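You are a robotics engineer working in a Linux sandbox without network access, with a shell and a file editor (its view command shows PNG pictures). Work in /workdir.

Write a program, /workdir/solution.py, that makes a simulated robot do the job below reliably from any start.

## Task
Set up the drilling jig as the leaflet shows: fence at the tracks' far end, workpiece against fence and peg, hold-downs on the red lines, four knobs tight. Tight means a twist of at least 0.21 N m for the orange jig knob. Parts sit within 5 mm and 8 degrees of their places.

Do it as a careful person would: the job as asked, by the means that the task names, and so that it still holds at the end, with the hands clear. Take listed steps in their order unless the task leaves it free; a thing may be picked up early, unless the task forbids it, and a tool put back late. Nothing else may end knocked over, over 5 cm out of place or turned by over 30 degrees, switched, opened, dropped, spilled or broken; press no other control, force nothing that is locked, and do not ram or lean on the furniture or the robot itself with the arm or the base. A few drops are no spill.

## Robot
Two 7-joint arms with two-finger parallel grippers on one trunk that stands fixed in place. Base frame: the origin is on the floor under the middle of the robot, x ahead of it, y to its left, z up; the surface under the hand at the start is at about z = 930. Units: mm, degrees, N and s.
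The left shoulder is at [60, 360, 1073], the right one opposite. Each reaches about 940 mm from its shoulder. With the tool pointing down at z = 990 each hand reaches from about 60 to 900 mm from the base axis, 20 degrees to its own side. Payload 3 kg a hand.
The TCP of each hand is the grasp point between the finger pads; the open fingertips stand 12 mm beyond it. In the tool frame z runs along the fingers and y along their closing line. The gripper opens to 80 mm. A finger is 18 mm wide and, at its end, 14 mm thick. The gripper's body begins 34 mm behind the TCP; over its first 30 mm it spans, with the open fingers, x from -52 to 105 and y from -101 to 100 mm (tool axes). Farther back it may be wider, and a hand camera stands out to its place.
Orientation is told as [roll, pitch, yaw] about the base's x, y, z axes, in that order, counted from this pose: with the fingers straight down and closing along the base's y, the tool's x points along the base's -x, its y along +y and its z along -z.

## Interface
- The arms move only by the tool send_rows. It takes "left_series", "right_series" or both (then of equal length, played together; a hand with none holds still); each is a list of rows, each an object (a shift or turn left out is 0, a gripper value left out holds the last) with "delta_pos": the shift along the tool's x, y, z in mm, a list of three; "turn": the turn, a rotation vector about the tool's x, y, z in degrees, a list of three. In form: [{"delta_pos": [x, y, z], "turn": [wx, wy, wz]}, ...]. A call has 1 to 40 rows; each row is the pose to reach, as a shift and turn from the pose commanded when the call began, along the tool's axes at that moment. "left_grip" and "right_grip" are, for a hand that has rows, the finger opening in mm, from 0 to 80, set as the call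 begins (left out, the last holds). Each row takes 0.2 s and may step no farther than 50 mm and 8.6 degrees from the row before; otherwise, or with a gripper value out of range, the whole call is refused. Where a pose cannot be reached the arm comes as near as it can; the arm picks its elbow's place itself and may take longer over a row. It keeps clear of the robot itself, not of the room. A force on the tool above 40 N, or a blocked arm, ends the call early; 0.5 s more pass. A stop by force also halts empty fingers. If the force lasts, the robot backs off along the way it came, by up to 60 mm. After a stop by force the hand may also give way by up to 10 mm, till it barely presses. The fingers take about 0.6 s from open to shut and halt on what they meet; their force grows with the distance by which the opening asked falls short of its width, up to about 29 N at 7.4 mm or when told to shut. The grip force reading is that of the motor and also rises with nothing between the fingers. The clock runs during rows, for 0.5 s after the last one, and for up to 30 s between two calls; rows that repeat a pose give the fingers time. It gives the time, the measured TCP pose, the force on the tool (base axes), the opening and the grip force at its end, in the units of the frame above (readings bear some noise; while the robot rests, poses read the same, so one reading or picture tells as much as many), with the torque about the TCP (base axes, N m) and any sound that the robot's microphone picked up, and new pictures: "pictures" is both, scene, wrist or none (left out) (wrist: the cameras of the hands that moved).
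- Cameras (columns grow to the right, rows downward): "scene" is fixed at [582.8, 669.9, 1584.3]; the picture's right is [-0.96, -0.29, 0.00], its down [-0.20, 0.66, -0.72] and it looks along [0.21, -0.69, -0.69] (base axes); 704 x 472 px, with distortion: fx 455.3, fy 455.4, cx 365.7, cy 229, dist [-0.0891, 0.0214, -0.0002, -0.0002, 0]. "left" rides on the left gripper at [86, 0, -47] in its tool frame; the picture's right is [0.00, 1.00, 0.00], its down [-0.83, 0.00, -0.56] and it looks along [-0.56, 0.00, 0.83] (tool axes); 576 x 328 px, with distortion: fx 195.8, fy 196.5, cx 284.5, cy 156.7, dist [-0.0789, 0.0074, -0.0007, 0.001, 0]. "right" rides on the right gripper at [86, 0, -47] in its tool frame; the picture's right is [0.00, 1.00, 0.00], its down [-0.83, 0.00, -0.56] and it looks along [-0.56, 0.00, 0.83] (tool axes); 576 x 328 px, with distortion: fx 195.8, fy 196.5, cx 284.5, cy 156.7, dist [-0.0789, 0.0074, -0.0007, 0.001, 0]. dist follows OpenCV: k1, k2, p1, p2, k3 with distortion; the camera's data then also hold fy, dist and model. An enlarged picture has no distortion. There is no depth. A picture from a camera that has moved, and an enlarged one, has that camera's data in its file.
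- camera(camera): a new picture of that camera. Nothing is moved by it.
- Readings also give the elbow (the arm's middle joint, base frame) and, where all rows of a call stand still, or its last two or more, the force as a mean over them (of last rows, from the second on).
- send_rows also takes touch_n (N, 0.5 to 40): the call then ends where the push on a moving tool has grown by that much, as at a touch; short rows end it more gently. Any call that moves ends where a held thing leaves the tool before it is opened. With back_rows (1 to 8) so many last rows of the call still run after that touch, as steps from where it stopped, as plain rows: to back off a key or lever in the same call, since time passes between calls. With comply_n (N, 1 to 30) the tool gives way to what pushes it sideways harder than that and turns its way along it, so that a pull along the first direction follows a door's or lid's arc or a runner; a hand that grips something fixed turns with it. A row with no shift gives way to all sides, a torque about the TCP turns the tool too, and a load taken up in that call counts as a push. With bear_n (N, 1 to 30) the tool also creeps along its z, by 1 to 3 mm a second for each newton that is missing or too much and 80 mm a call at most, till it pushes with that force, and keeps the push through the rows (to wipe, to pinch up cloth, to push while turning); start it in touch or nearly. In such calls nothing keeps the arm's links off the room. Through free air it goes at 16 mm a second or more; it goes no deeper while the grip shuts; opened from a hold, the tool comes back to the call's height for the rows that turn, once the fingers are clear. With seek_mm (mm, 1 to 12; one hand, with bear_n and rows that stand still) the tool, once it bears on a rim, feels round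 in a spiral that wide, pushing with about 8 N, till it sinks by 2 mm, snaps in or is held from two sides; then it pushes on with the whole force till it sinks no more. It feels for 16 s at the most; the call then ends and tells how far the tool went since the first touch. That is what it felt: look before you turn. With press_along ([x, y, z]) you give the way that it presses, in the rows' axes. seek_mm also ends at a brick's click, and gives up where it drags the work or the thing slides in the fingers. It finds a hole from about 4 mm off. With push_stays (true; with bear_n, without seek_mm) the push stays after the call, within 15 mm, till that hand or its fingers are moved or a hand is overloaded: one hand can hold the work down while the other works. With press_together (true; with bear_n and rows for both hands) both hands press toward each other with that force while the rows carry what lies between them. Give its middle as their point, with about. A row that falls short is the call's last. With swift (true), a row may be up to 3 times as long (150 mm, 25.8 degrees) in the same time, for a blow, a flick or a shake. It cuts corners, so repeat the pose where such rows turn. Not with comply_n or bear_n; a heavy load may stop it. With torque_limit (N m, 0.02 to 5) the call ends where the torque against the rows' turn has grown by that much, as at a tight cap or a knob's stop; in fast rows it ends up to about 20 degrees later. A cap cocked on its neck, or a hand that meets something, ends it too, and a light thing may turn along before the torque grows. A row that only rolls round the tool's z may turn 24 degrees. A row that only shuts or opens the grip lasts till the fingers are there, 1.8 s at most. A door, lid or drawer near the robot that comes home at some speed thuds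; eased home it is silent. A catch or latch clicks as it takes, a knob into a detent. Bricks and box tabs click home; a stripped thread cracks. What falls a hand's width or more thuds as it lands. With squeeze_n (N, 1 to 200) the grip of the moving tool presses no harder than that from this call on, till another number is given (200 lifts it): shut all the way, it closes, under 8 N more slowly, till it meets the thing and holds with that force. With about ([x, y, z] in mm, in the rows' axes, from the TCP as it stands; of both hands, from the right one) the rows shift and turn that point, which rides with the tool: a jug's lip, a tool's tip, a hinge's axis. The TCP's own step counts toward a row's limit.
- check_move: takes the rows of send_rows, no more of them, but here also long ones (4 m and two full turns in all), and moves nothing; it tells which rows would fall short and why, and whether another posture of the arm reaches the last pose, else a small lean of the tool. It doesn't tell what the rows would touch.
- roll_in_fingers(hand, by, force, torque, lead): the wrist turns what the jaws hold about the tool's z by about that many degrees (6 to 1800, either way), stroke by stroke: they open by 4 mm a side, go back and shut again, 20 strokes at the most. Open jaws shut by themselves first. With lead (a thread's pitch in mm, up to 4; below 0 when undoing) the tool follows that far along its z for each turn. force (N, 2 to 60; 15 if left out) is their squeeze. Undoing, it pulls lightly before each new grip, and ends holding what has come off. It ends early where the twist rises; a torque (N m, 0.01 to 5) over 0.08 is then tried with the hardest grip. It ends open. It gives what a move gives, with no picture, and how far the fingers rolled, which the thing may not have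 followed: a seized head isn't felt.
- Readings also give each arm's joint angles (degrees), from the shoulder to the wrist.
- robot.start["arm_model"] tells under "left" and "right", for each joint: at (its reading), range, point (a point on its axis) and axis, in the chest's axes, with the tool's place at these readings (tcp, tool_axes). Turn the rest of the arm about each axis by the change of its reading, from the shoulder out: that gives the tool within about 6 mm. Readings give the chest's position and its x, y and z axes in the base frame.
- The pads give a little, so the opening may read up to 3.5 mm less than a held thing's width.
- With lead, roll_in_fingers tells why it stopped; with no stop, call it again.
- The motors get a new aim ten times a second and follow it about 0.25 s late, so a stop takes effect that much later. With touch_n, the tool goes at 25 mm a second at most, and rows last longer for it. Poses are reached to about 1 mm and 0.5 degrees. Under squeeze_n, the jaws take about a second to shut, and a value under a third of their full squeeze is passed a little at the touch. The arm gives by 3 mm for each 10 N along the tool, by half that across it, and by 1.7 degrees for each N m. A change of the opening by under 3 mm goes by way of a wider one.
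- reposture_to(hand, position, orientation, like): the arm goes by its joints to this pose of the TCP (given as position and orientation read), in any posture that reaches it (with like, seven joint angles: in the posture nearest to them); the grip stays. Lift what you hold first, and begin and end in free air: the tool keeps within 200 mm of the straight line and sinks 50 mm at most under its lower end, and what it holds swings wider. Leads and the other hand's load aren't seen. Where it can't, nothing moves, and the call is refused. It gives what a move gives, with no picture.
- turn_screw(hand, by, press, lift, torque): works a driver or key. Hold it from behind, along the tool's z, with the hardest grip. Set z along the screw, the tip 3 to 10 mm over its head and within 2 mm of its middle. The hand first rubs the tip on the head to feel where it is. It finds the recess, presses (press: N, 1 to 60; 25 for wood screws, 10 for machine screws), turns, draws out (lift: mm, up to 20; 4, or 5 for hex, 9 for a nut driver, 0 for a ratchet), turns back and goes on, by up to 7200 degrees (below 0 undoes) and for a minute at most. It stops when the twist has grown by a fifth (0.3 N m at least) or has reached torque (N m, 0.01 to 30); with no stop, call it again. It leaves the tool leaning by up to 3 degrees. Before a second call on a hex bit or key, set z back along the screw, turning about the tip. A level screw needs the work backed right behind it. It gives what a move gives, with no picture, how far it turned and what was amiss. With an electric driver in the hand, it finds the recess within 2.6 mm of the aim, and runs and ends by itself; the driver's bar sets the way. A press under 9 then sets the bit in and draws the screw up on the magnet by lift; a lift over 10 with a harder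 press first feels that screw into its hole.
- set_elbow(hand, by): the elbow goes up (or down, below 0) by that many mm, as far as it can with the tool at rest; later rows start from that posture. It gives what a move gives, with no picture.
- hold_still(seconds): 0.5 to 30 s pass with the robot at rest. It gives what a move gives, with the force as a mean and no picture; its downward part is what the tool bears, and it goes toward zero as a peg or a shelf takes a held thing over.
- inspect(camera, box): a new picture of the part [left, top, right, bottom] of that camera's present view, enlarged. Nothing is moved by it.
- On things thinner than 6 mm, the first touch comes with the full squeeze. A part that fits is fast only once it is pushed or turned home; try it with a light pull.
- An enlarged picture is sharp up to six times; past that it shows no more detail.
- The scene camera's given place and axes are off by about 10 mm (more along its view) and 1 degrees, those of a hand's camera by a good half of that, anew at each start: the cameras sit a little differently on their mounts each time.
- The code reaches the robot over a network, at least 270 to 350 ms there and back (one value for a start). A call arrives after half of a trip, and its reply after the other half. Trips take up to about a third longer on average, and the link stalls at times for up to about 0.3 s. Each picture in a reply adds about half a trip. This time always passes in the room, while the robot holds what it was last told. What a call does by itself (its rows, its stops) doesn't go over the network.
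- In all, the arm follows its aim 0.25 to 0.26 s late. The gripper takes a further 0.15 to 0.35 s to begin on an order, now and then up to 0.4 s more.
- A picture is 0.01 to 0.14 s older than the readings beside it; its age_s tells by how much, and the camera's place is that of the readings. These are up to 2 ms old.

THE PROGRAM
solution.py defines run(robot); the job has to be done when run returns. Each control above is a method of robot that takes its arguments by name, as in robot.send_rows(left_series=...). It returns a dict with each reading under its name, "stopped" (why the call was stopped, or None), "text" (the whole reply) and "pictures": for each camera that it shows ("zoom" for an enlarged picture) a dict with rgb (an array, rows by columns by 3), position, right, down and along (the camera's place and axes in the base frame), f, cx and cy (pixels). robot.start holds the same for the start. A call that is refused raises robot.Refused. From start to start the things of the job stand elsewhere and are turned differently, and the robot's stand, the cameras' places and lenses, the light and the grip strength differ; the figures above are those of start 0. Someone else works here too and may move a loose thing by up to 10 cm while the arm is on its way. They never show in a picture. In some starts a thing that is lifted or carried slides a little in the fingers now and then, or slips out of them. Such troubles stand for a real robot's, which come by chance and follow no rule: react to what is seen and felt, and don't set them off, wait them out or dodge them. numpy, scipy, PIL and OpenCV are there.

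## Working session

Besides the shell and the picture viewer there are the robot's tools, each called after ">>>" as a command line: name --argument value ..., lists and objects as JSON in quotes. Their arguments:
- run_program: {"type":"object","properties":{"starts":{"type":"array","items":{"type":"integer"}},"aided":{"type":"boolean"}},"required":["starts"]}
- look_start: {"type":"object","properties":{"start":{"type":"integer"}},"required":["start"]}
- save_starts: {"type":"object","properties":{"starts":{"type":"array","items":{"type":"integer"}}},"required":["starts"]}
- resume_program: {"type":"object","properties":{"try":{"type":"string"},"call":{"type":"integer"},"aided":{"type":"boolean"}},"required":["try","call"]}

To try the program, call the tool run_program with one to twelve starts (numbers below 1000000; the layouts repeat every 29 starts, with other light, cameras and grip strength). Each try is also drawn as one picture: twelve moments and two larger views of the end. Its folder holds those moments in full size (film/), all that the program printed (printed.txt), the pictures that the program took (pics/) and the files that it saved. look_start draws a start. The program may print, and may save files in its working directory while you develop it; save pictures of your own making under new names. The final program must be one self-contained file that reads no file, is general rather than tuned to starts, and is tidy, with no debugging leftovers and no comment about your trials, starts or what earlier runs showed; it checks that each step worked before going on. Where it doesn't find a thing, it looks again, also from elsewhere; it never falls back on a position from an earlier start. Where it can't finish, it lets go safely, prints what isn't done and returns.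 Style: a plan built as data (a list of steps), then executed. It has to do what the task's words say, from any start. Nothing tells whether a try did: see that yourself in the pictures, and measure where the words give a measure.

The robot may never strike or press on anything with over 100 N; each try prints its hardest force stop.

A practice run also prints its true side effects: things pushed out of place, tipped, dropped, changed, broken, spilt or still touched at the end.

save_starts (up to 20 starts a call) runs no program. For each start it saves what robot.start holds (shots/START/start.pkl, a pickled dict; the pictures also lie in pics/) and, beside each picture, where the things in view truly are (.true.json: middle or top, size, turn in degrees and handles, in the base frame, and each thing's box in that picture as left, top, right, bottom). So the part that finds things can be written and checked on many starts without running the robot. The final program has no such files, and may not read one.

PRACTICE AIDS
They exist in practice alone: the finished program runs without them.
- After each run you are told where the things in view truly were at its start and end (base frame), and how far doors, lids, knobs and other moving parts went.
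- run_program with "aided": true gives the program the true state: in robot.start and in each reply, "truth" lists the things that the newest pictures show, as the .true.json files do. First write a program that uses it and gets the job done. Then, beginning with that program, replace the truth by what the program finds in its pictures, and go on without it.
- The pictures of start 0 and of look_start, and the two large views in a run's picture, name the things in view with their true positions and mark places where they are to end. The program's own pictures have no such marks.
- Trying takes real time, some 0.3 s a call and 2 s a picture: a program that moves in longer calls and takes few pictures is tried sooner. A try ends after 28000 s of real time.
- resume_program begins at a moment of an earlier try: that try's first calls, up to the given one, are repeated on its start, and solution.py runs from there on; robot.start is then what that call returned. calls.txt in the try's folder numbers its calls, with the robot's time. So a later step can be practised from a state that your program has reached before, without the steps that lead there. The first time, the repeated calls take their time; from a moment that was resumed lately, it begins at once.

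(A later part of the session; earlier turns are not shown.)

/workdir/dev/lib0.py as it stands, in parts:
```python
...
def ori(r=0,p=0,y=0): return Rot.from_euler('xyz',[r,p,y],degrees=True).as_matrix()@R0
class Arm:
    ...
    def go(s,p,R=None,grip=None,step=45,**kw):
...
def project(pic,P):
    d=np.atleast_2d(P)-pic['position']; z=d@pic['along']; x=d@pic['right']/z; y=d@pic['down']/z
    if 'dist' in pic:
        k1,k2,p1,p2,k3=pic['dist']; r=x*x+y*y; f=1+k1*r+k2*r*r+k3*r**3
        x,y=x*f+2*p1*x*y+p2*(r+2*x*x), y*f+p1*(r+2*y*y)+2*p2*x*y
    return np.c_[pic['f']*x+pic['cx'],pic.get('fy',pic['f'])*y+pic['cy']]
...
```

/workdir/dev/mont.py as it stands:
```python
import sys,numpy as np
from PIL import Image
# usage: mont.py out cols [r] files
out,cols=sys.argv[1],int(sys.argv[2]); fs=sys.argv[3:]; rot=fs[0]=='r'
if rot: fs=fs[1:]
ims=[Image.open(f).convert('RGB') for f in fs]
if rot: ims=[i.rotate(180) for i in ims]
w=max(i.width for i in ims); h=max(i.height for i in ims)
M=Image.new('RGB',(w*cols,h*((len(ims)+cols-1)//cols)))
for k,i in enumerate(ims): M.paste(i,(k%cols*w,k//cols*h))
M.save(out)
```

View /workdir/pics/a.png

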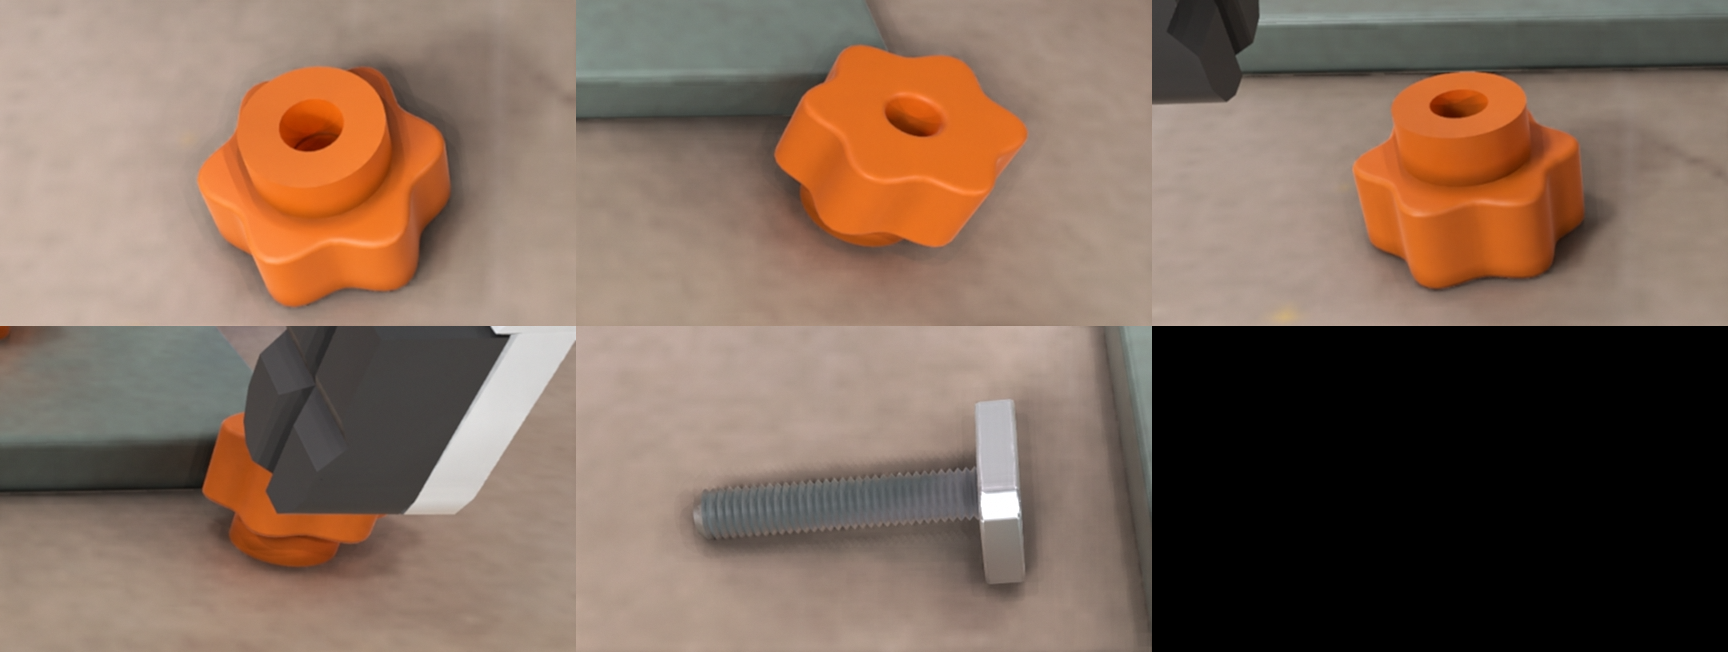

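View /workdir/pics/b.png

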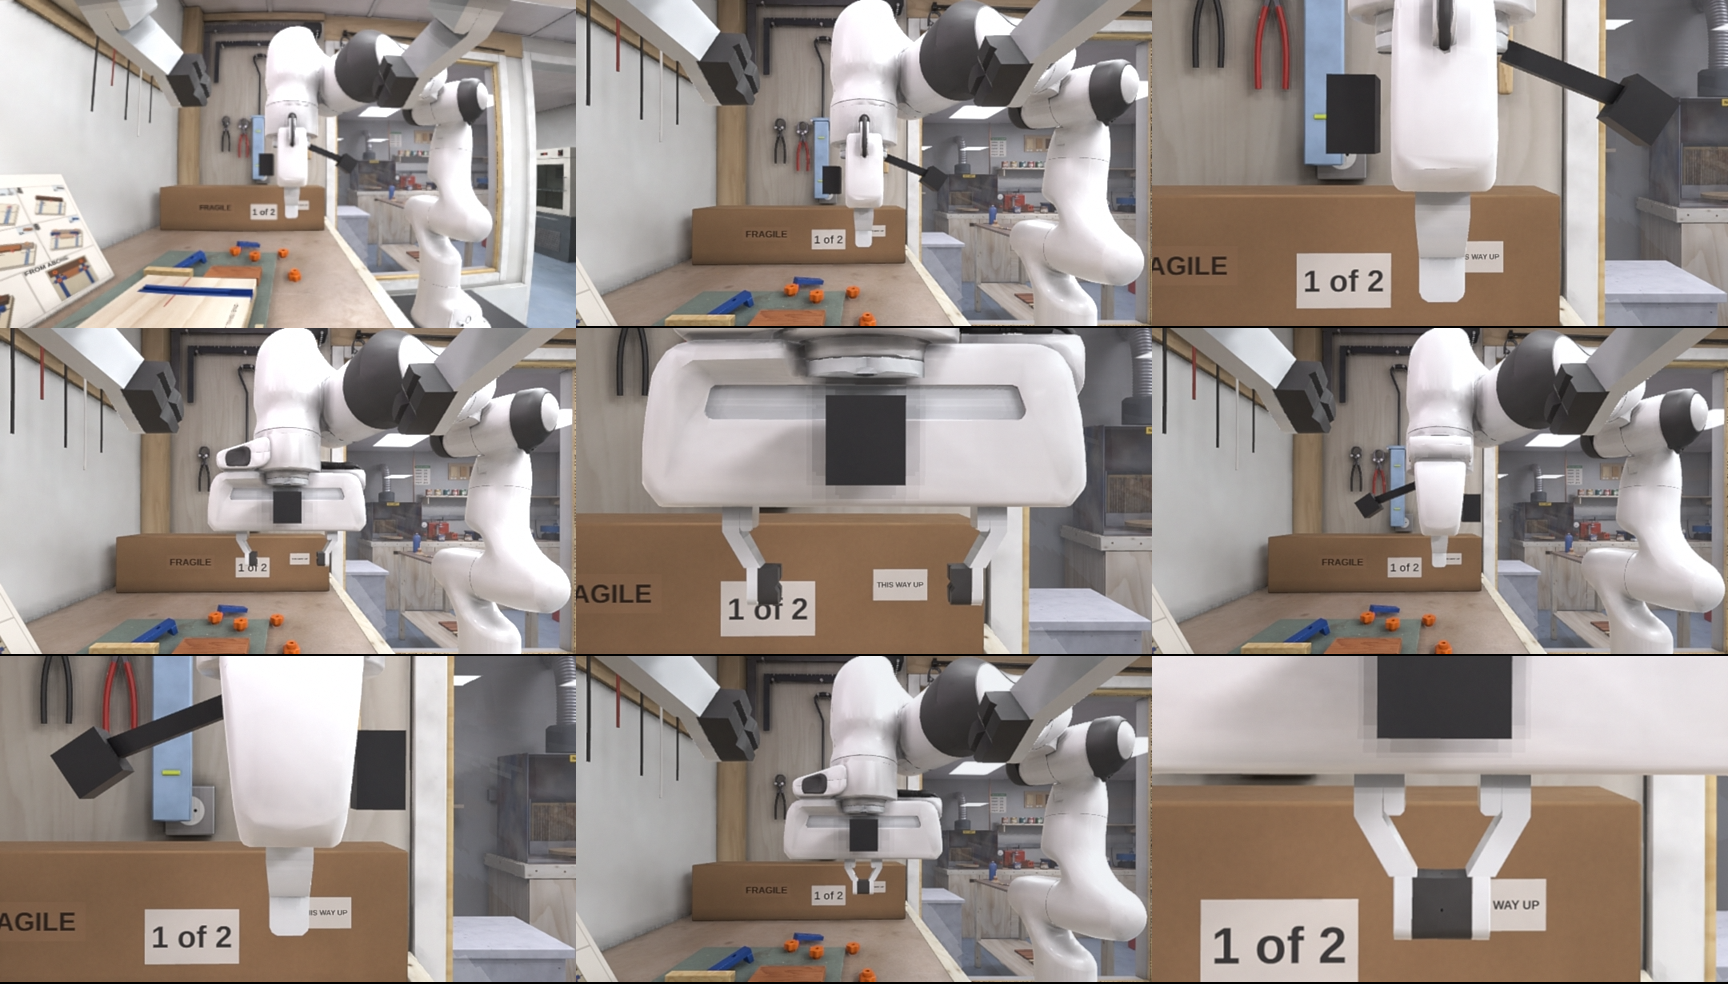

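```bash
cd /workdir/runs/006_start1; head -12 printed.txt; ls film; python3 ../../dev/mont.py ../../pics/a.png 2 film/04* film/05* film/06* film/07*
```

```text
right cmd err [ 0.1 -1.1  3.3] cam [ 86.08  -1.2  -45.85] [-0.564   0.0014  0.8257] [ 0.      1.     -0.0018] [-0.9, -0.1, 0.2] [-0.02, -0.02, 0.01] 1.9
k0 5.91 times; it has an f, cx and cy of its own
k1 5.54 times; it has an f, cx and cy of its own
right cmd err [ 1.5 -1.   0.9] cam [ 85.85  -0.88 -47.8 ] [-0.5607  0.002   0.8281] [-2.0e-04  1.0e+00 -2.5e-03] [1.2, 0.1, -0.3] [0.04, -0.01, 0.01] 4.7
k2 5.71 times; it has an f, cx and cy of its own
k3 5.34 times; it has an f, cx and cy of its own
left cmd err [-1.1  0.6  0.5] cam [ 86.1    0.18 -47.2 ] [-0.5628  0.0052  0.8266] [ 0.0016  1.     -0.0052] [-0.6, -0.1, 0.8] [0.06, -0.01, 0.03] 8.5
k4 5.86 times; it has an f, cx and cy of its own
left cmd err [ 1.1  0.4 -0.3] cam [ 85.93  -0.4  -48.1 ] [-0.56    0.0016  0.8286] [ 1.0e-04  1.0e+00 -1.9e-03] [0.4, -0.2, -0.9] [-0.04, 0.02, -0.04] 11.6
right cmd err [ 0.1 -2.3  0.1] cam [ 85.92  -0.6  -46.65] [-0.562   0.002   0.8272] [ 2.0e-04  1.0e+00 -2.2e-03] [0.5, 0.4, -1.4] [-0.03, 0.01, 0.0] 13.9
right cmd err [-2.6 -0.9  1.4] cam [ 85.7   -1.36 -47.  ] [-0.5636  0.0047  0.8261] [ 5.0e-04  1.0e+00 -5.4e-03] [0.7, 0.2, -0.6] [0.03, 0.01, -0.01] 16.2
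STOP clock: 18.9
00_0s.png
01_5s.png
02_5s.png
03_12s.png
04_19s.png
05_19s.png
06_24s.png
07_24s.png
08_32s.png
09_38s.png
10_38s.png
11_39s.png
```

View /workdir/pics/a.png

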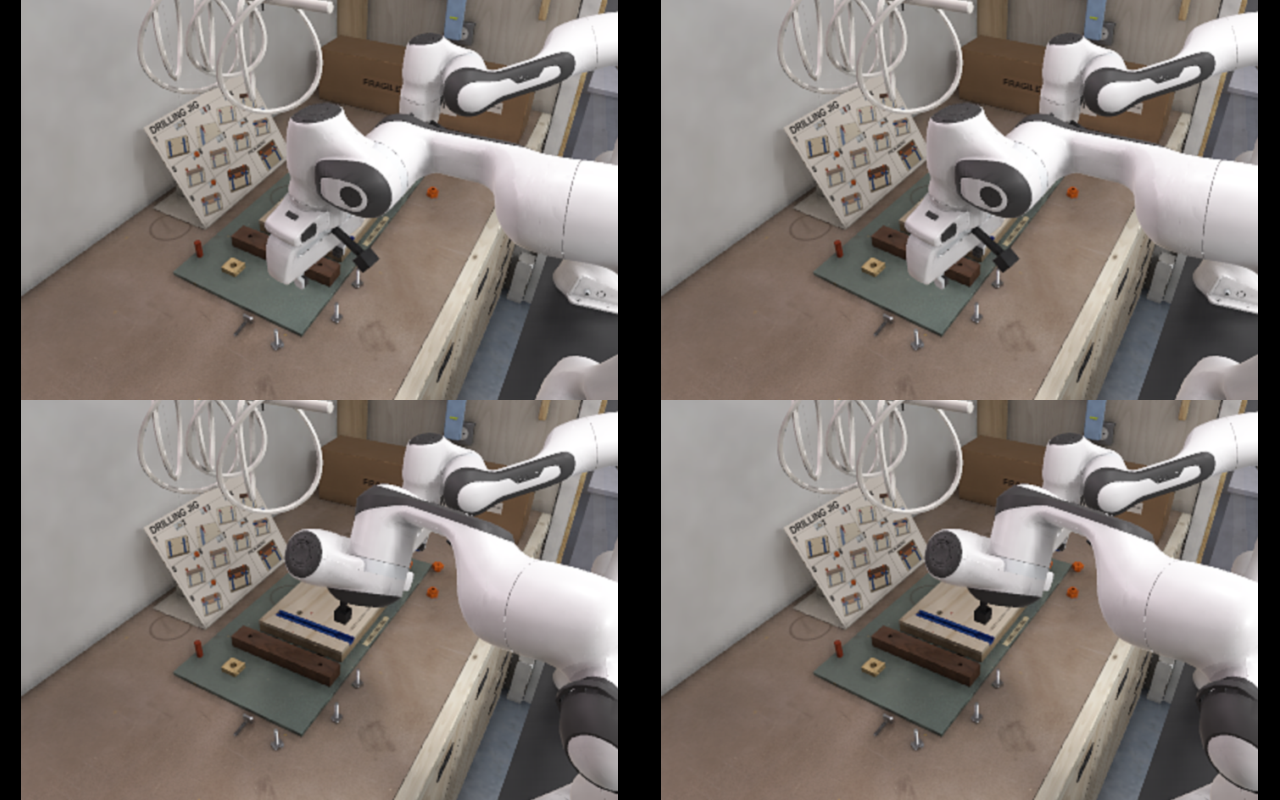

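```bash
cd /workdir; python3 dev/mont.py pics/b.png 3 shots/{6,8,9,10,11,17,20,25,26}/pics/000_scene.png
```

```text
(no output)
```

View /workdir/pics/b.png

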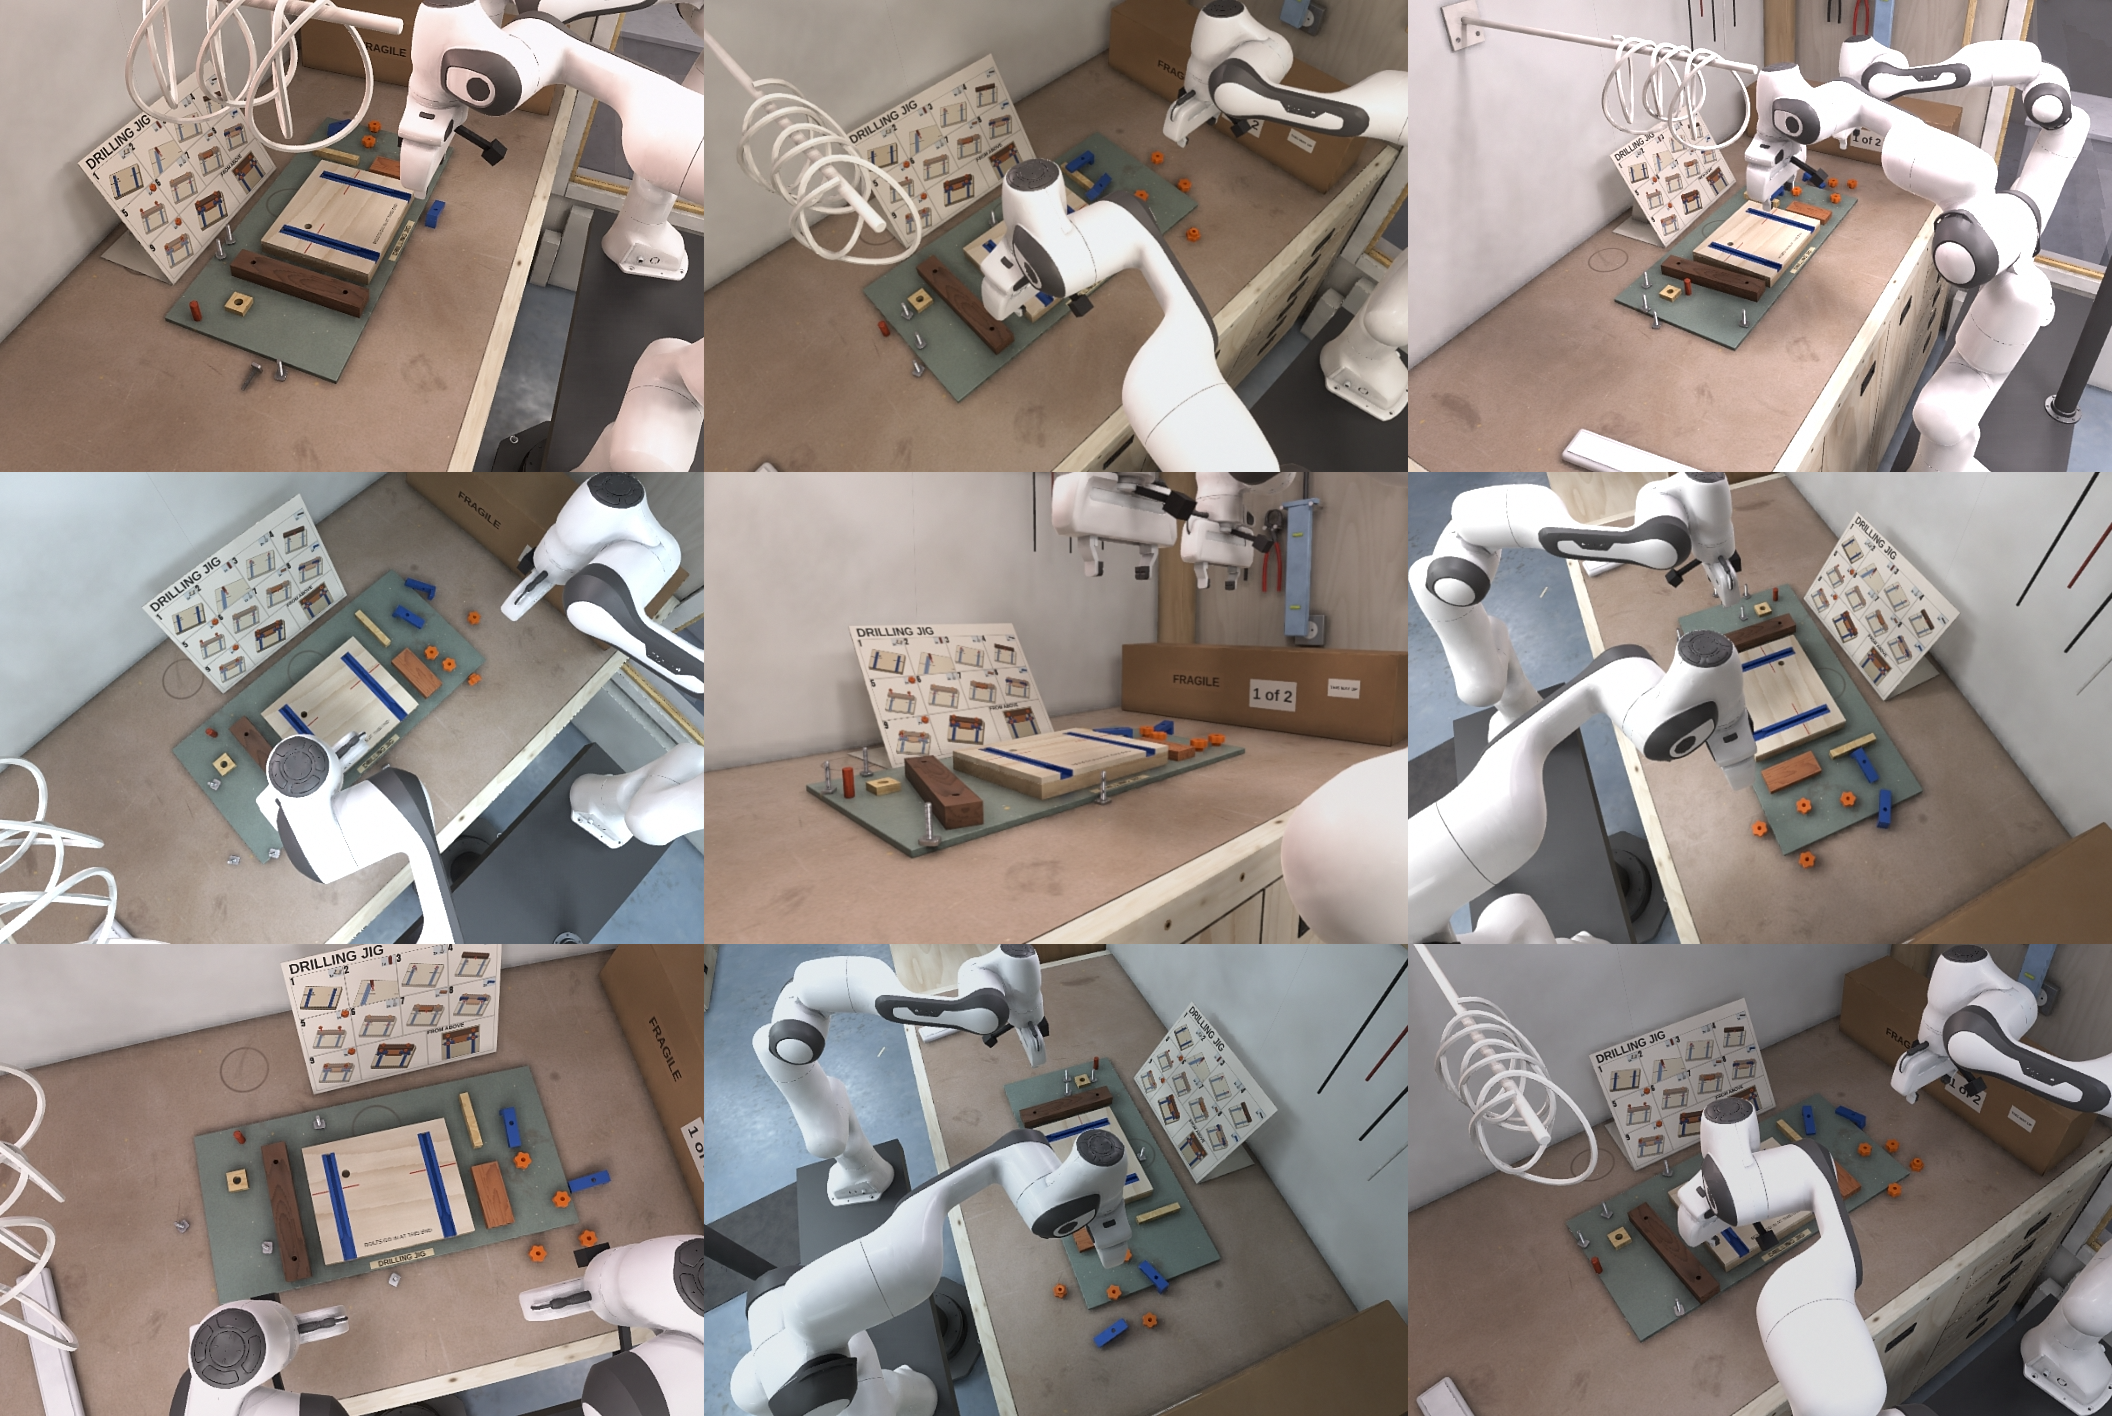

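```bash
cd /workdir; cat > dev/tri.py <<'E'
import pickle,json,numpy as np,cv2
def table(i):
    return np.array([t for t in json.load(open(f'/workdir/shots/{i}/pics/000_left.true.json'))['things'] if t['name']=='drill table'][0]['centre'])*[1,1,0]
def ray(p,uv):
    K=np.array([[p['f'],0,p['cx']],[0,p.get('fy',p['f']),p['cy']],[0,0,1]])
    x,y=cv2.undistortPoints(np.array([[uv]],float),K,np.array(p.get('dist',[0,0,0,0,0]),float))[0,0]
    d=p['along']+x*p['right']+y*p['down']; return d/np.linalg.norm(d)
def tri(obs):
    A=np.zeros((3,3)); b=np.zeros(3); L=[]
    for i,uv in obs.items():
        p=pickle.load(open(f'/workdir/shots/{i}/start.pkl','rb'))['pictures']['scene']; d=ray(p,uv); o=p['position']-table(i)
        M=np.eye(3)-np.outer(d,d); A+=M; b+=M@o; L.append((M,o))
    X=np.linalg.solve(A,b); return X.round(0),[int(np.linalg.norm(M@(X-o))) for M,o in L]
if __name__=='__main__':
    print('rod tip',tri({6:(402,23),8:(173,223),9:(349,69),26:(137,196),1:(368,7),3:(333,26),4:(326,48)}))
    print('coil bottom',tri({6:(310,150),9:(304,148),1:(288,132),3:(276,145),4:(262,166),0:(520,82),2:(320,67),26:(130,238),8:(160,263)}))
    print('leaflet TL',tri({6:(79,162),8:(137,137),10:(142,135),11:(146,153),17:(449,40),26:(181,109),25:(487,58)}))
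    print('leaflet TR',tri({8:(312,55),10:(300,22),11:(300,151),17:(552,134),26:(337,54),25:(576,160)}))
    print('leaflet BL',tri({6:(177,283),10:(222,220),11:(186,294),20:(314,148),26:(224,226),17:(396,131),25:(431,131)}))
    print('leaflet BR',tri({8:(352,151),10:(342,115),17:(478,228),20:(495,107),25:(494,238),6:(276,169)}))
E
python3 dev/tri.py
```

```text
rod tip (array([-251.,  410., 1621.]), [0, 11, 22, 10, 2, 9, 15])
coil bottom (array([-150.,  416., 1459.]), [2, 33, 5, 12, 12, 10, 15, 14, 9])
leaflet TL (array([ 370.,  228., 1226.]), [62, 30, 39, 21, 56, 65, 24])
leaflet TR (array([ 337., -179., 1253.]), [49, 22, 53, 59, 44, 44])
leaflet BL (array([232., 208., 975.]), [85, 12, 21, 105, 30, 62, 42])
leaflet BR (array([ 220., -188.,  998.]), [41, 20, 56, 100, 31, 88])
```

```bash
cd /workdir; cat dev/lib0.py > solution.py; cat >> solution.py <<'E'
def run(robot):
    L=Arm(robot,'left'); Rr=Arm(robot,'right')
    log=[]
    def err(A,r,p,R):
        return np.array(r[A.n+'_position'])-p, Rot.from_matrix(ori(*r[A.n+'_orientation'])@R.T).as_rotvec(degrees=True)
    def view(A,p,R,pts,name):
        p=np.array(p,float); t0=time.time()
        r=A.go(p,R); e,w=err(A,r,p,R); print(name,'move',e.round(1),w.round(2),r['clock'],round(time.time()-t0,1))
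        t0=time.time()
        r=robot.hold_still(seconds=1); e,w=err(A,r,p,R); print('   hold',e.round(1),w.round(2),r[A.n+'_force'],r[A.n+'_moment'],round(time.time()-t0,1))
        for k in range(2):
            r=A.go(A.p-e,Rot.from_rotvec(-w,degrees=True).as_matrix()@A.R); e,w=err(A,r,p,R); print('   corr',e.round(1),w.round(2))
        r=robot.hold_still(seconds=0.5); e,w=err(A,r,p,R); print('   hold',e.round(1),w.round(2))
        Rm=ori(*r[A.n+'_orientation']); pm=np.array(r[A.n+'_position'])
        nom=dict(position=pm+Rm@[86,0,-47],right=Rm@[0,1,0],down=Rm@[-.8265,0,-.563],along=Rm@[-.563,0,.8265],f=195.8,cx=284.5,cy=156.7,dist=[-0.0789,0.0074,0,0,0])
        for P,wd in pts:
            u,v=project(nom,P)[0]; h=wd*328/576; u=np.clip(u,wd/2,576-wd/2); v=np.clip(v,h/2,328-h/2); t0=time.time()
            pic=robot.inspect(camera=A.n,box=[int(u-wd/2),int(v-h/2),int(u+wd/2),int(v+h/2)])['pictures']['zoom']
            print('   cam',np.round(Rm.T@(pic['position']-pm),2),np.round(Rm.T@pic['along'],4),np.round(Rm.T@pic['right'],4),round(time.time()-t0,1))
            log.append(dict(hand=A.n,pic=pic,p=pm,R=Rm,q=r[A.n+'_joint angles'],gap=r[A.n+'_finger_gap'],name=name))
    T=np.array([710,-10,978.])
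    view(L,[600,90,1080],ori(0,0,0),[(T+[-100,100,0],150),(T+[40,90,0],150),(T,400)],'a')
    view(L,[690,70,1040],ori(0,0,0),[(T+[-100,100,0],200),(T+[40,90,0],200),(T+[-30,70,0],400)],'b')
    view(L,[660,40,1070],ori(0,0,-90),[(T+[-100,100,0],150),(T+[40,90,0],150),(T,400)],'c')
    view(L,[640,60,1070],ori(0,0,-180),[(T+[-100,100,0],150),(T+[40,90,0],150),(T+[-30,50,0],400)],'d')
    view(L,[770,90,1040],ori(0,20,-190),[(T+[90,100,0],150),(T+[40,90,0],150),(T+[30,50,0],400)],'e')
    L.go([600,200,1100],ori(0,0,-90)); L.go([520,300,1100],ori(0,0,0))
    view(Rr,[600,-110,1080],ori(0,0,0),[(T+[-100,-100,0],150),(T+[40,-100,0],150),(T,400)],'f')
    view(Rr,[660,-60,1070],ori(0,0,90),[(T+[-100,-100,0],150),(T+[40,90,0],150),(T,400)],'g')
    view(Rr,[640,-80,1070],ori(0,0,179),[(T+[-100,-100,0],150),(T+[-30,-50,0],400)],'h')
    pickle.dump(log,open('log.pkl','wb'))
    print(robot.check_move(right_series=[dict(delta_pos=[300,0,0],turn=[0,0,0])]))
    print(robot.check_move(right_series=[dict(delta_pos=[30,0,0],turn=[0,0,0])]))
    print(robot.check_move(right_series=[dict(delta_pos=[0,0,0],turn=[0,0,-90])]))
E
```

```text
(no output)
```

>>> run_program --starts '[0]'

```text
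start 0: the program ran to its end; ended at 80 s after 68 calls; force stops 0; side effects: none; picture: runs/007_start0/film.png
truly, at the start (base frame, mm): stop peg middle [769.0, 349.0, 964.0], turned 142.0 degrees; walnut jig fence middle [715.0, 197.0, 958.0], turned 0.0 degrees; cherry workpiece middle [670.0, -234.0, 952.0], turned -24.0 degrees; hold-down arm middle [544.0, -384.0, 942.0], turned -41.0 degrees; hold-down arm middle [827.0, -276.0, 949.0], turned -166.0 degrees; track bolt middle [650.0, 385.0, 955.0], turned -16.0 degrees; track bolt middle [869.0, 334.0, 967.0], turned 39.0 degrees; track bolt middle [572.0, 270.0, 967.0], turned -109.0 degrees; track bolt middle [855.0, 35.0, 967.0], turned -89.0 degrees; orange jig knob middle [562.0, -288.0, 953.0], turned 174.0 degrees; orange jig knob middle [585.0, -452.0, 941.0], turned 25.0 degrees; orange jig knob middle [658.0, -320.0, 953.0], turned -105.0 degrees; orange jig knob middle [734.0, -421.0, 941.0], turned 99.0 degrees; drill table middle [710.0, -10.0, 960.0], turned -90.0 degrees; jig parts board middle [740.0, -10.0, 946.0], turned -90.0 degrees
truly, at the end (base frame, mm): stop peg middle [769.0, 349.0, 964.0], turned 142.0 degrees; walnut jig fence middle [715.0, 197.0, 958.0], turned 0.0 degrees; cherry workpiece middle [670.0, -234.0, 952.0], turned -24.0 degrees; hold-down arm middle [544.0, -384.0, 942.0], turned -41.0 degrees; hold-down arm middle [827.0, -276.0, 949.0], turned -166.0 degrees; track bolt middle [650.0, 385.0, 955.0], turned -16.0 degrees; track bolt middle [869.0, 334.0, 967.0], turned 39.0 degrees; track bolt middle [572.0, 270.0, 967.0], turned -109.0 degrees; track bolt middle [855.0, 35.0, 967.0], turned -89.0 degrees; orange jig knob middle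 [562.0, -288.0, 953.0], turned 174.0 degrees; orange jig knob middle [585.0, -452.0, 941.0], turned 25.0 degrees; orange jig knob middle [658.0, -320.0, 953.0], turned -105.0 degrees; orange jig knob middle [734.0, -421.0, 941.0], turned 99.0 degrees; drill table middle [710.0, -10.0, 960.0], turned -90.0 degrees; jig parts board middle [740.0, -10.0, 946.0], turned -90.0 degrees; leaflet middle [1048.0, 9.0, 1063.0], turned -92.0 degrees
03] [-0.5, 0.1, 0.7] [0.02, -0.02, 0.02] 2.2
   corr [-0.3 -0.6  0.9] [-0.29 -0.05 -0.  ]
   corr [-0.1 -0.5 -0.5] [ 0.22  0.16 -0.03]
   hold [ 0.  -0.5 -0.2] [ 0.2   0.07 -0.03]
   cam [ 85.77   0.63 -47.33] [-5.625e-01  3.000e-04  8.268e-01] [ 2.e-04  1.e+00 -3.e-04] 1.9
   cam [ 85.77   0.63 -47.33] [-5.625e-01  3.000e-04  8.267e-01] [ 2.e-04  1.e+00 -3.e-04] 1.2
   cam [ 85.77   0.63 -47.33] [-5.625e-01  4.000e-04  8.268e-01] [ 2.e-04  1.e+00 -3.e-04] 1.4
f move [0.5 1.3 0.3] [-0.1  0.1  0.1] 53.1 2.7
   hold [0.4 1.1 0.6] [0. 0. 0.] [0.3, 0.2, 0.0] [-0.02, 0.0, 0.01] 1.4
   corr [-0.5 -0.5  0.8] [0. 0. 0.]
   corr [-0.1 -0.4 -0.8] [0. 0. 0.]
   hold [-0.1 -0.4 -0.8] [0. 0. 0.]
   cam [ 84.8   0.3 -47.3] [-5.628e-01 -4.000e-04  8.267e-01] [-8.e-04  1.e+00  0.e+00] 1.1
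   cam [ 84.8   0.3 -47.3] [-5.628e-01 -4.000e-04  8.267e-01] [-8.e-04  1.e+00  0.e+00] 1.1
   cam [ 84.8   0.3 -47.3] [-5.628e-01 -3.000e-04  8.266e-01] [-8.e-04  1.e+00  0.e+00] 1.3
g move [ 0.6  0.5 -0.8] [-0.3  0.1 -0.1] 62.8 2.7
   hold [ 0.5  0.5 -0.5] [-0.2  0.1 -0.3] [0.5, -0.8, 0.1] [0.02, -0.05, -0.03] 2.1
   corr [-0.6  0.  -0.4] [0.3 0.2 0.2]
   corr [ 0.7 -0.8  0.3] [-0.1 -0.4  0.2]
   hold [ 0.6 -0.7  0.4] [-0.1 -0.4  0.2]
   cam [ 85.28  -0.93 -46.95] [-5.622e-01 -8.000e-04  8.269e-01] [-9.e-04  1.e+00  3.e-04] 2.2
   cam [ 85.28  -0.93 -46.95] [-5.623e-01 -8.000e-04  8.269e-01] [-9.e-04  1.e+00  3.e-04] 1.2
   cam [ 85.28  -0.93 -46.95] [-5.623e-01 -8.000e-04  8.269e-01] [-9.e-04  1.e+00  3.e-04] 1.7
h move [-0.1  0.4 -0.1] [-0.2 -0.1  0.4] 72.7 3.4
   hold [-0.1  0.6  0. ] [-0.2 -0.1  0.1] [-0.2, 0.8, 0.6] [0.0, 0.0, 0.0] 1.7
   corr [0.1 0.1 0.4] [ 0.3 -0.   0.2]
   corr [ 0.  -0.4 -0.9] [-0.2 -0.1 -0.4]
   hold [ 0.  -0.4 -0.8] [-0.2 -0.1 -0.4]
   cam [ 8.710e+01 -6.000e-02 -4.715e+01] [-0.5615 -0.001   0.8274] [-5.e-04  1.e+00  8.e-04] 1.3
   cam [ 8.710e+01 -6.000e-02 -4.715e+01] [-0.5616 -0.001   0.8274] [-6.e-04  1.e+00  8.e-04] 1.3
{'stopped': None, 'text': 'right hand would fall short: row 1 (row 1: the arm is stretched; short by 152.0 mm and 0.0 degrees; no clear posture reaches the last pose from here)', 'right hand would fall short': 'row 1 (row 1: the arm is stretched; short by 152.0 mm and 0.0 degrees; no clear posture reaches the last pose from here)', 'pictures': {}}
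{'stopped': None, 'text': 'every row is in reach', 'every row is in reach': '', 'pictures': {}}
{'stopped': None, 'text': 'every row is in reach', 'every row is in reach': '', 'pictures': {}}
```

```bash
cd /workdir/runs/007_start0; cat printed.txt
```

```text
a move [-1.9 -0.9 -1.1] [ 0.1  0.1 -0. ] 1.9 1.8
   hold [-0.9 -0.7 -1.9] [0. 0. 0.] [-0.4, 0.1, -0.2] [0.01, 0.03, 0.01] 1.4
   corr [ 0.1 -0.5  0.8] [0. 0. 0.]
   corr [ 0.  -0.6  0.5] [0. 0. 0.]
   hold [ 0.  -0.6  0.6] [0. 0. 0.]
   cam [ 85.6  -0.5 -47.4] [-5.626e-01 -4.000e-04  8.267e-01] [-4.e-04  1.e+00  2.e-04] 1.5
   cam [ 85.6  -0.5 -47.4] [-5.626e-01 -4.000e-04  8.267e-01] [-4.e-04  1.e+00  2.e-04] 1.6
   cam [ 85.6  -0.5 -47.4] [-5.627e-01 -4.000e-04  8.267e-01] [-4.e-04  1.e+00  2.e-04] 1.4
b move [-0.4 -2.3 -1.1] [0.  0.2 0. ] 9.8 1.5
   hold [-0.3 -1.9 -1.6] [0. 0. 0.] [-0.1, 0.2, 0.2] [-0.01, 0.04, 0.01] 1.4
   corr [-0.2  1.   1. ] [0. 0. 0.]
   corr [ 0.  -0.4 -0.2] [0. 0. 0.]
   hold [ 0.1 -0.4 -0.1] [0. 0. 0.]
   cam [ 85.7  -0.3 -47.6] [-5.626e-01 -7.000e-04  8.267e-01] [-1.e-03  1.e+00  2.e-04] 1.2
   cam [ 85.7  -0.3 -47.6] [-5.626e-01 -7.000e-04  8.267e-01] [-1.1e-03  1.0e+00  2.0e-04] 1.3
   cam [ 85.7  -0.3 -47.6] [-5.626e-01 -7.000e-04  8.267e-01] [-1.e-03  1.e+00  2.e-04] 1.3
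c move [-0.2 -0.4  0.8] [ 0.1  0.1 -0.1] 19.7 3.4
   hold [-0.2 -0.4  0.3] [ 0.1  0.1 -0.1] [-0.1, 0.6, -0.1] [0.0, -0.01, 0.0] 2.6
   corr [0.4 1.  0.1] [0.1 0.1 0. ]
   corr [0.8 0.  0.4] [ 0.1  0.1 -0.1]
   hold [0.7 0.1 0.3] [ 0.1  0.1 -0.1]
   cam [ 8.548e+01  7.000e-02 -4.745e+01] [-0.563   0.0009  0.8264] [ 3.e-04  1.e+00 -8.e-04] 2.0
   cam [ 8.548e+01  7.000e-02 -4.745e+01] [-0.563   0.0009  0.8264] [ 3.e-04  1.e+00 -8.e-04] 1.2
   cam [ 8.548e+01  7.000e-02 -4.745e+01] [-0.563   0.0009  0.8264] [ 3.e-04  1.e+00 -8.e-04] 1.4
d move [ 0.4 -0.2  0.4] [ 0.3 -0.1 -0.3] 29.5 3.1
   hold [ 0.5 -0.2  0.4] [ 0.3  0.  -0. ] [0.1, -0.5, -0.4] [0.01, -0.01, -0.01] 1.5
   corr [-1.   0.  -0.3] [-0.2 -0.2 -0. ]
   corr [-0.1  0.3 -0.5] [-0.2 -0.2 -0. ]
   hold [-0.1  0.3 -0.4] [-0.2 -0.2 -0. ]
   cam [ 85.97   0.37 -47.6 ] [-0.5623  0.      0.827 ] [-1.3e-03  1.0e+00 -9.0e-04] 1.2
   cam [ 85.97   0.37 -47.5 ] [-0.5623  0.      0.8269] [-1.3e-03  1.0e+00 -9.0e-04] 1.2
   cam [ 85.97   0.37 -47.6 ] [-0.5623  0.      0.827 ] [-1.3e-03  1.0e+00 -9.0e-04] 1.2
e move [-0.3  2.  -0.9] [-0.02  0.41 -0.13] 37.8 1.9
   hold [-0.1  2.1 -1.3] [ 0.2   0.07 -0.03] [-0.5, 0.1, 0.7] [0.02, -0.02, 0.02] 2.2
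   corr [-0.3 -0.6  0.9] [-0.29 -0.05 -0.  ]
   corr [-0.1 -0.5 -0.5] [ 0.22  0.16 -0.03]
   hold [ 0.  -0.5 -0.2] [ 0.2   0.07 -0.03]
   cam [ 85.77   0.63 -47.33] [-5.625e-01  3.000e-04  8.268e-01] [ 2.e-04  1.e+00 -3.e-04] 1.9
   cam [ 85.77   0.63 -47.33] [-5.625e-01  3.000e-04  8.267e-01] [ 2.e-04  1.e+00 -3.e-04] 1.2
   cam [ 85.77   0.63 -47.33] [-5.625e-01  4.000e-04  8.268e-01] [ 2.e-04  1.e+00 -3.e-04] 1.4
f move [0.5 1.3 0.3] [-0.1  0.1  0.1] 53.1 2.7
   hold [0.4 1.1 0.6] [0. 0. 0.] [0.3, 0.2, 0.0] [-0.02, 0.0, 0.01] 1.4
   corr [-0.5 -0.5  0.8] [0. 0. 0.]
   corr [-0.1 -0.4 -0.8] [0. 0. 0.]
   hold [-0.1 -0.4 -0.8] [0. 0. 0.]
   cam [ 84.8   0.3 -47.3] [-5.628e-01 -4.000e-04  8.267e-01] [-8.e-04  1.e+00  0.e+00] 1.1
   cam [ 84.8   0.3 -47.3] [-5.628e-01 -4.000e-04  8.267e-01] [-8.e-04  1.e+00  0.e+00] 1.1
   cam [ 84.8   0.3 -47.3] [-5.628e-01 -3.000e-04  8.266e-01] [-8.e-04  1.e+00  0.e+00] 1.3
g move [ 0.6  0.5 -0.8] [-0.3  0.1 -0.1] 62.8 2.7
   hold [ 0.5  0.5 -0.5] [-0.2  0.1 -0.3] [0.5, -0.8, 0.1] [0.02, -0.05, -0.03] 2.1
   corr [-0.6  0.  -0.4] [0.3 0.2 0.2]
   corr [ 0.7 -0.8  0.3] [-0.1 -0.4  0.2]
   hold [ 0.6 -0.7  0.4] [-0.1 -0.4  0.2]
   cam [ 85.28  -0.93 -46.95] [-5.622e-01 -8.000e-04  8.269e-01] [-9.e-04  1.e+00  3.e-04] 2.2
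   cam [ 85.28  -0.93 -46.95] [-5.623e-01 -8.000e-04  8.269e-01] [-9.e-04  1.e+00  3.e-04] 1.2
   cam [ 85.28  -0.93 -46.95] [-5.623e-01 -8.000e-04  8.269e-01] [-9.e-04  1.e+00  3.e-04] 1.7
h move [-0.1  0.4 -0.1] [-0.2 -0.1  0.4] 72.7 3.4
   hold [-0.1  0.6  0. ] [-0.2 -0.1  0.1] [-0.2, 0.8, 0.6] [0.0, 0.0, 0.0] 1.7
   corr [0.1 0.1 0.4] [ 0.3 -0.   0.2]
   corr [ 0.  -0.4 -0.9] [-0.2 -0.1 -0.4]
   hold [ 0.  -0.4 -0.8] [-0.2 -0.1 -0.4]
   cam [ 8.710e+01 -6.000e-02 -4.715e+01] [-0.5615 -0.001   0.8274] [-5.e-04  1.e+00  8.e-04] 1.3
   cam [ 8.710e+01 -6.000e-02 -4.715e+01] [-0.5616 -0.001   0.8274] [-6.e-04  1.e+00  8.e-04] 1.3
{'stopped': None, 'text': 'right hand would fall short: row 1 (row 1: the arm is stretched; short by 152.0 mm and 0.0 degrees; no clear posture reaches the last pose from here)', 'right hand would fall short': 'row 1 (row 1: the arm is stretched; short by 152.0 mm and 0.0 degrees; no clear posture reaches the last pose from here)', 'pictures': {}}
{'stopped': None, 'text': 'every row is in reach', 'every row is in reach': '', 'pictures': {}}
{'stopped': None, 'text': 'every row is in reach', 'every row is in reach': '', 'pictures': {}}
```

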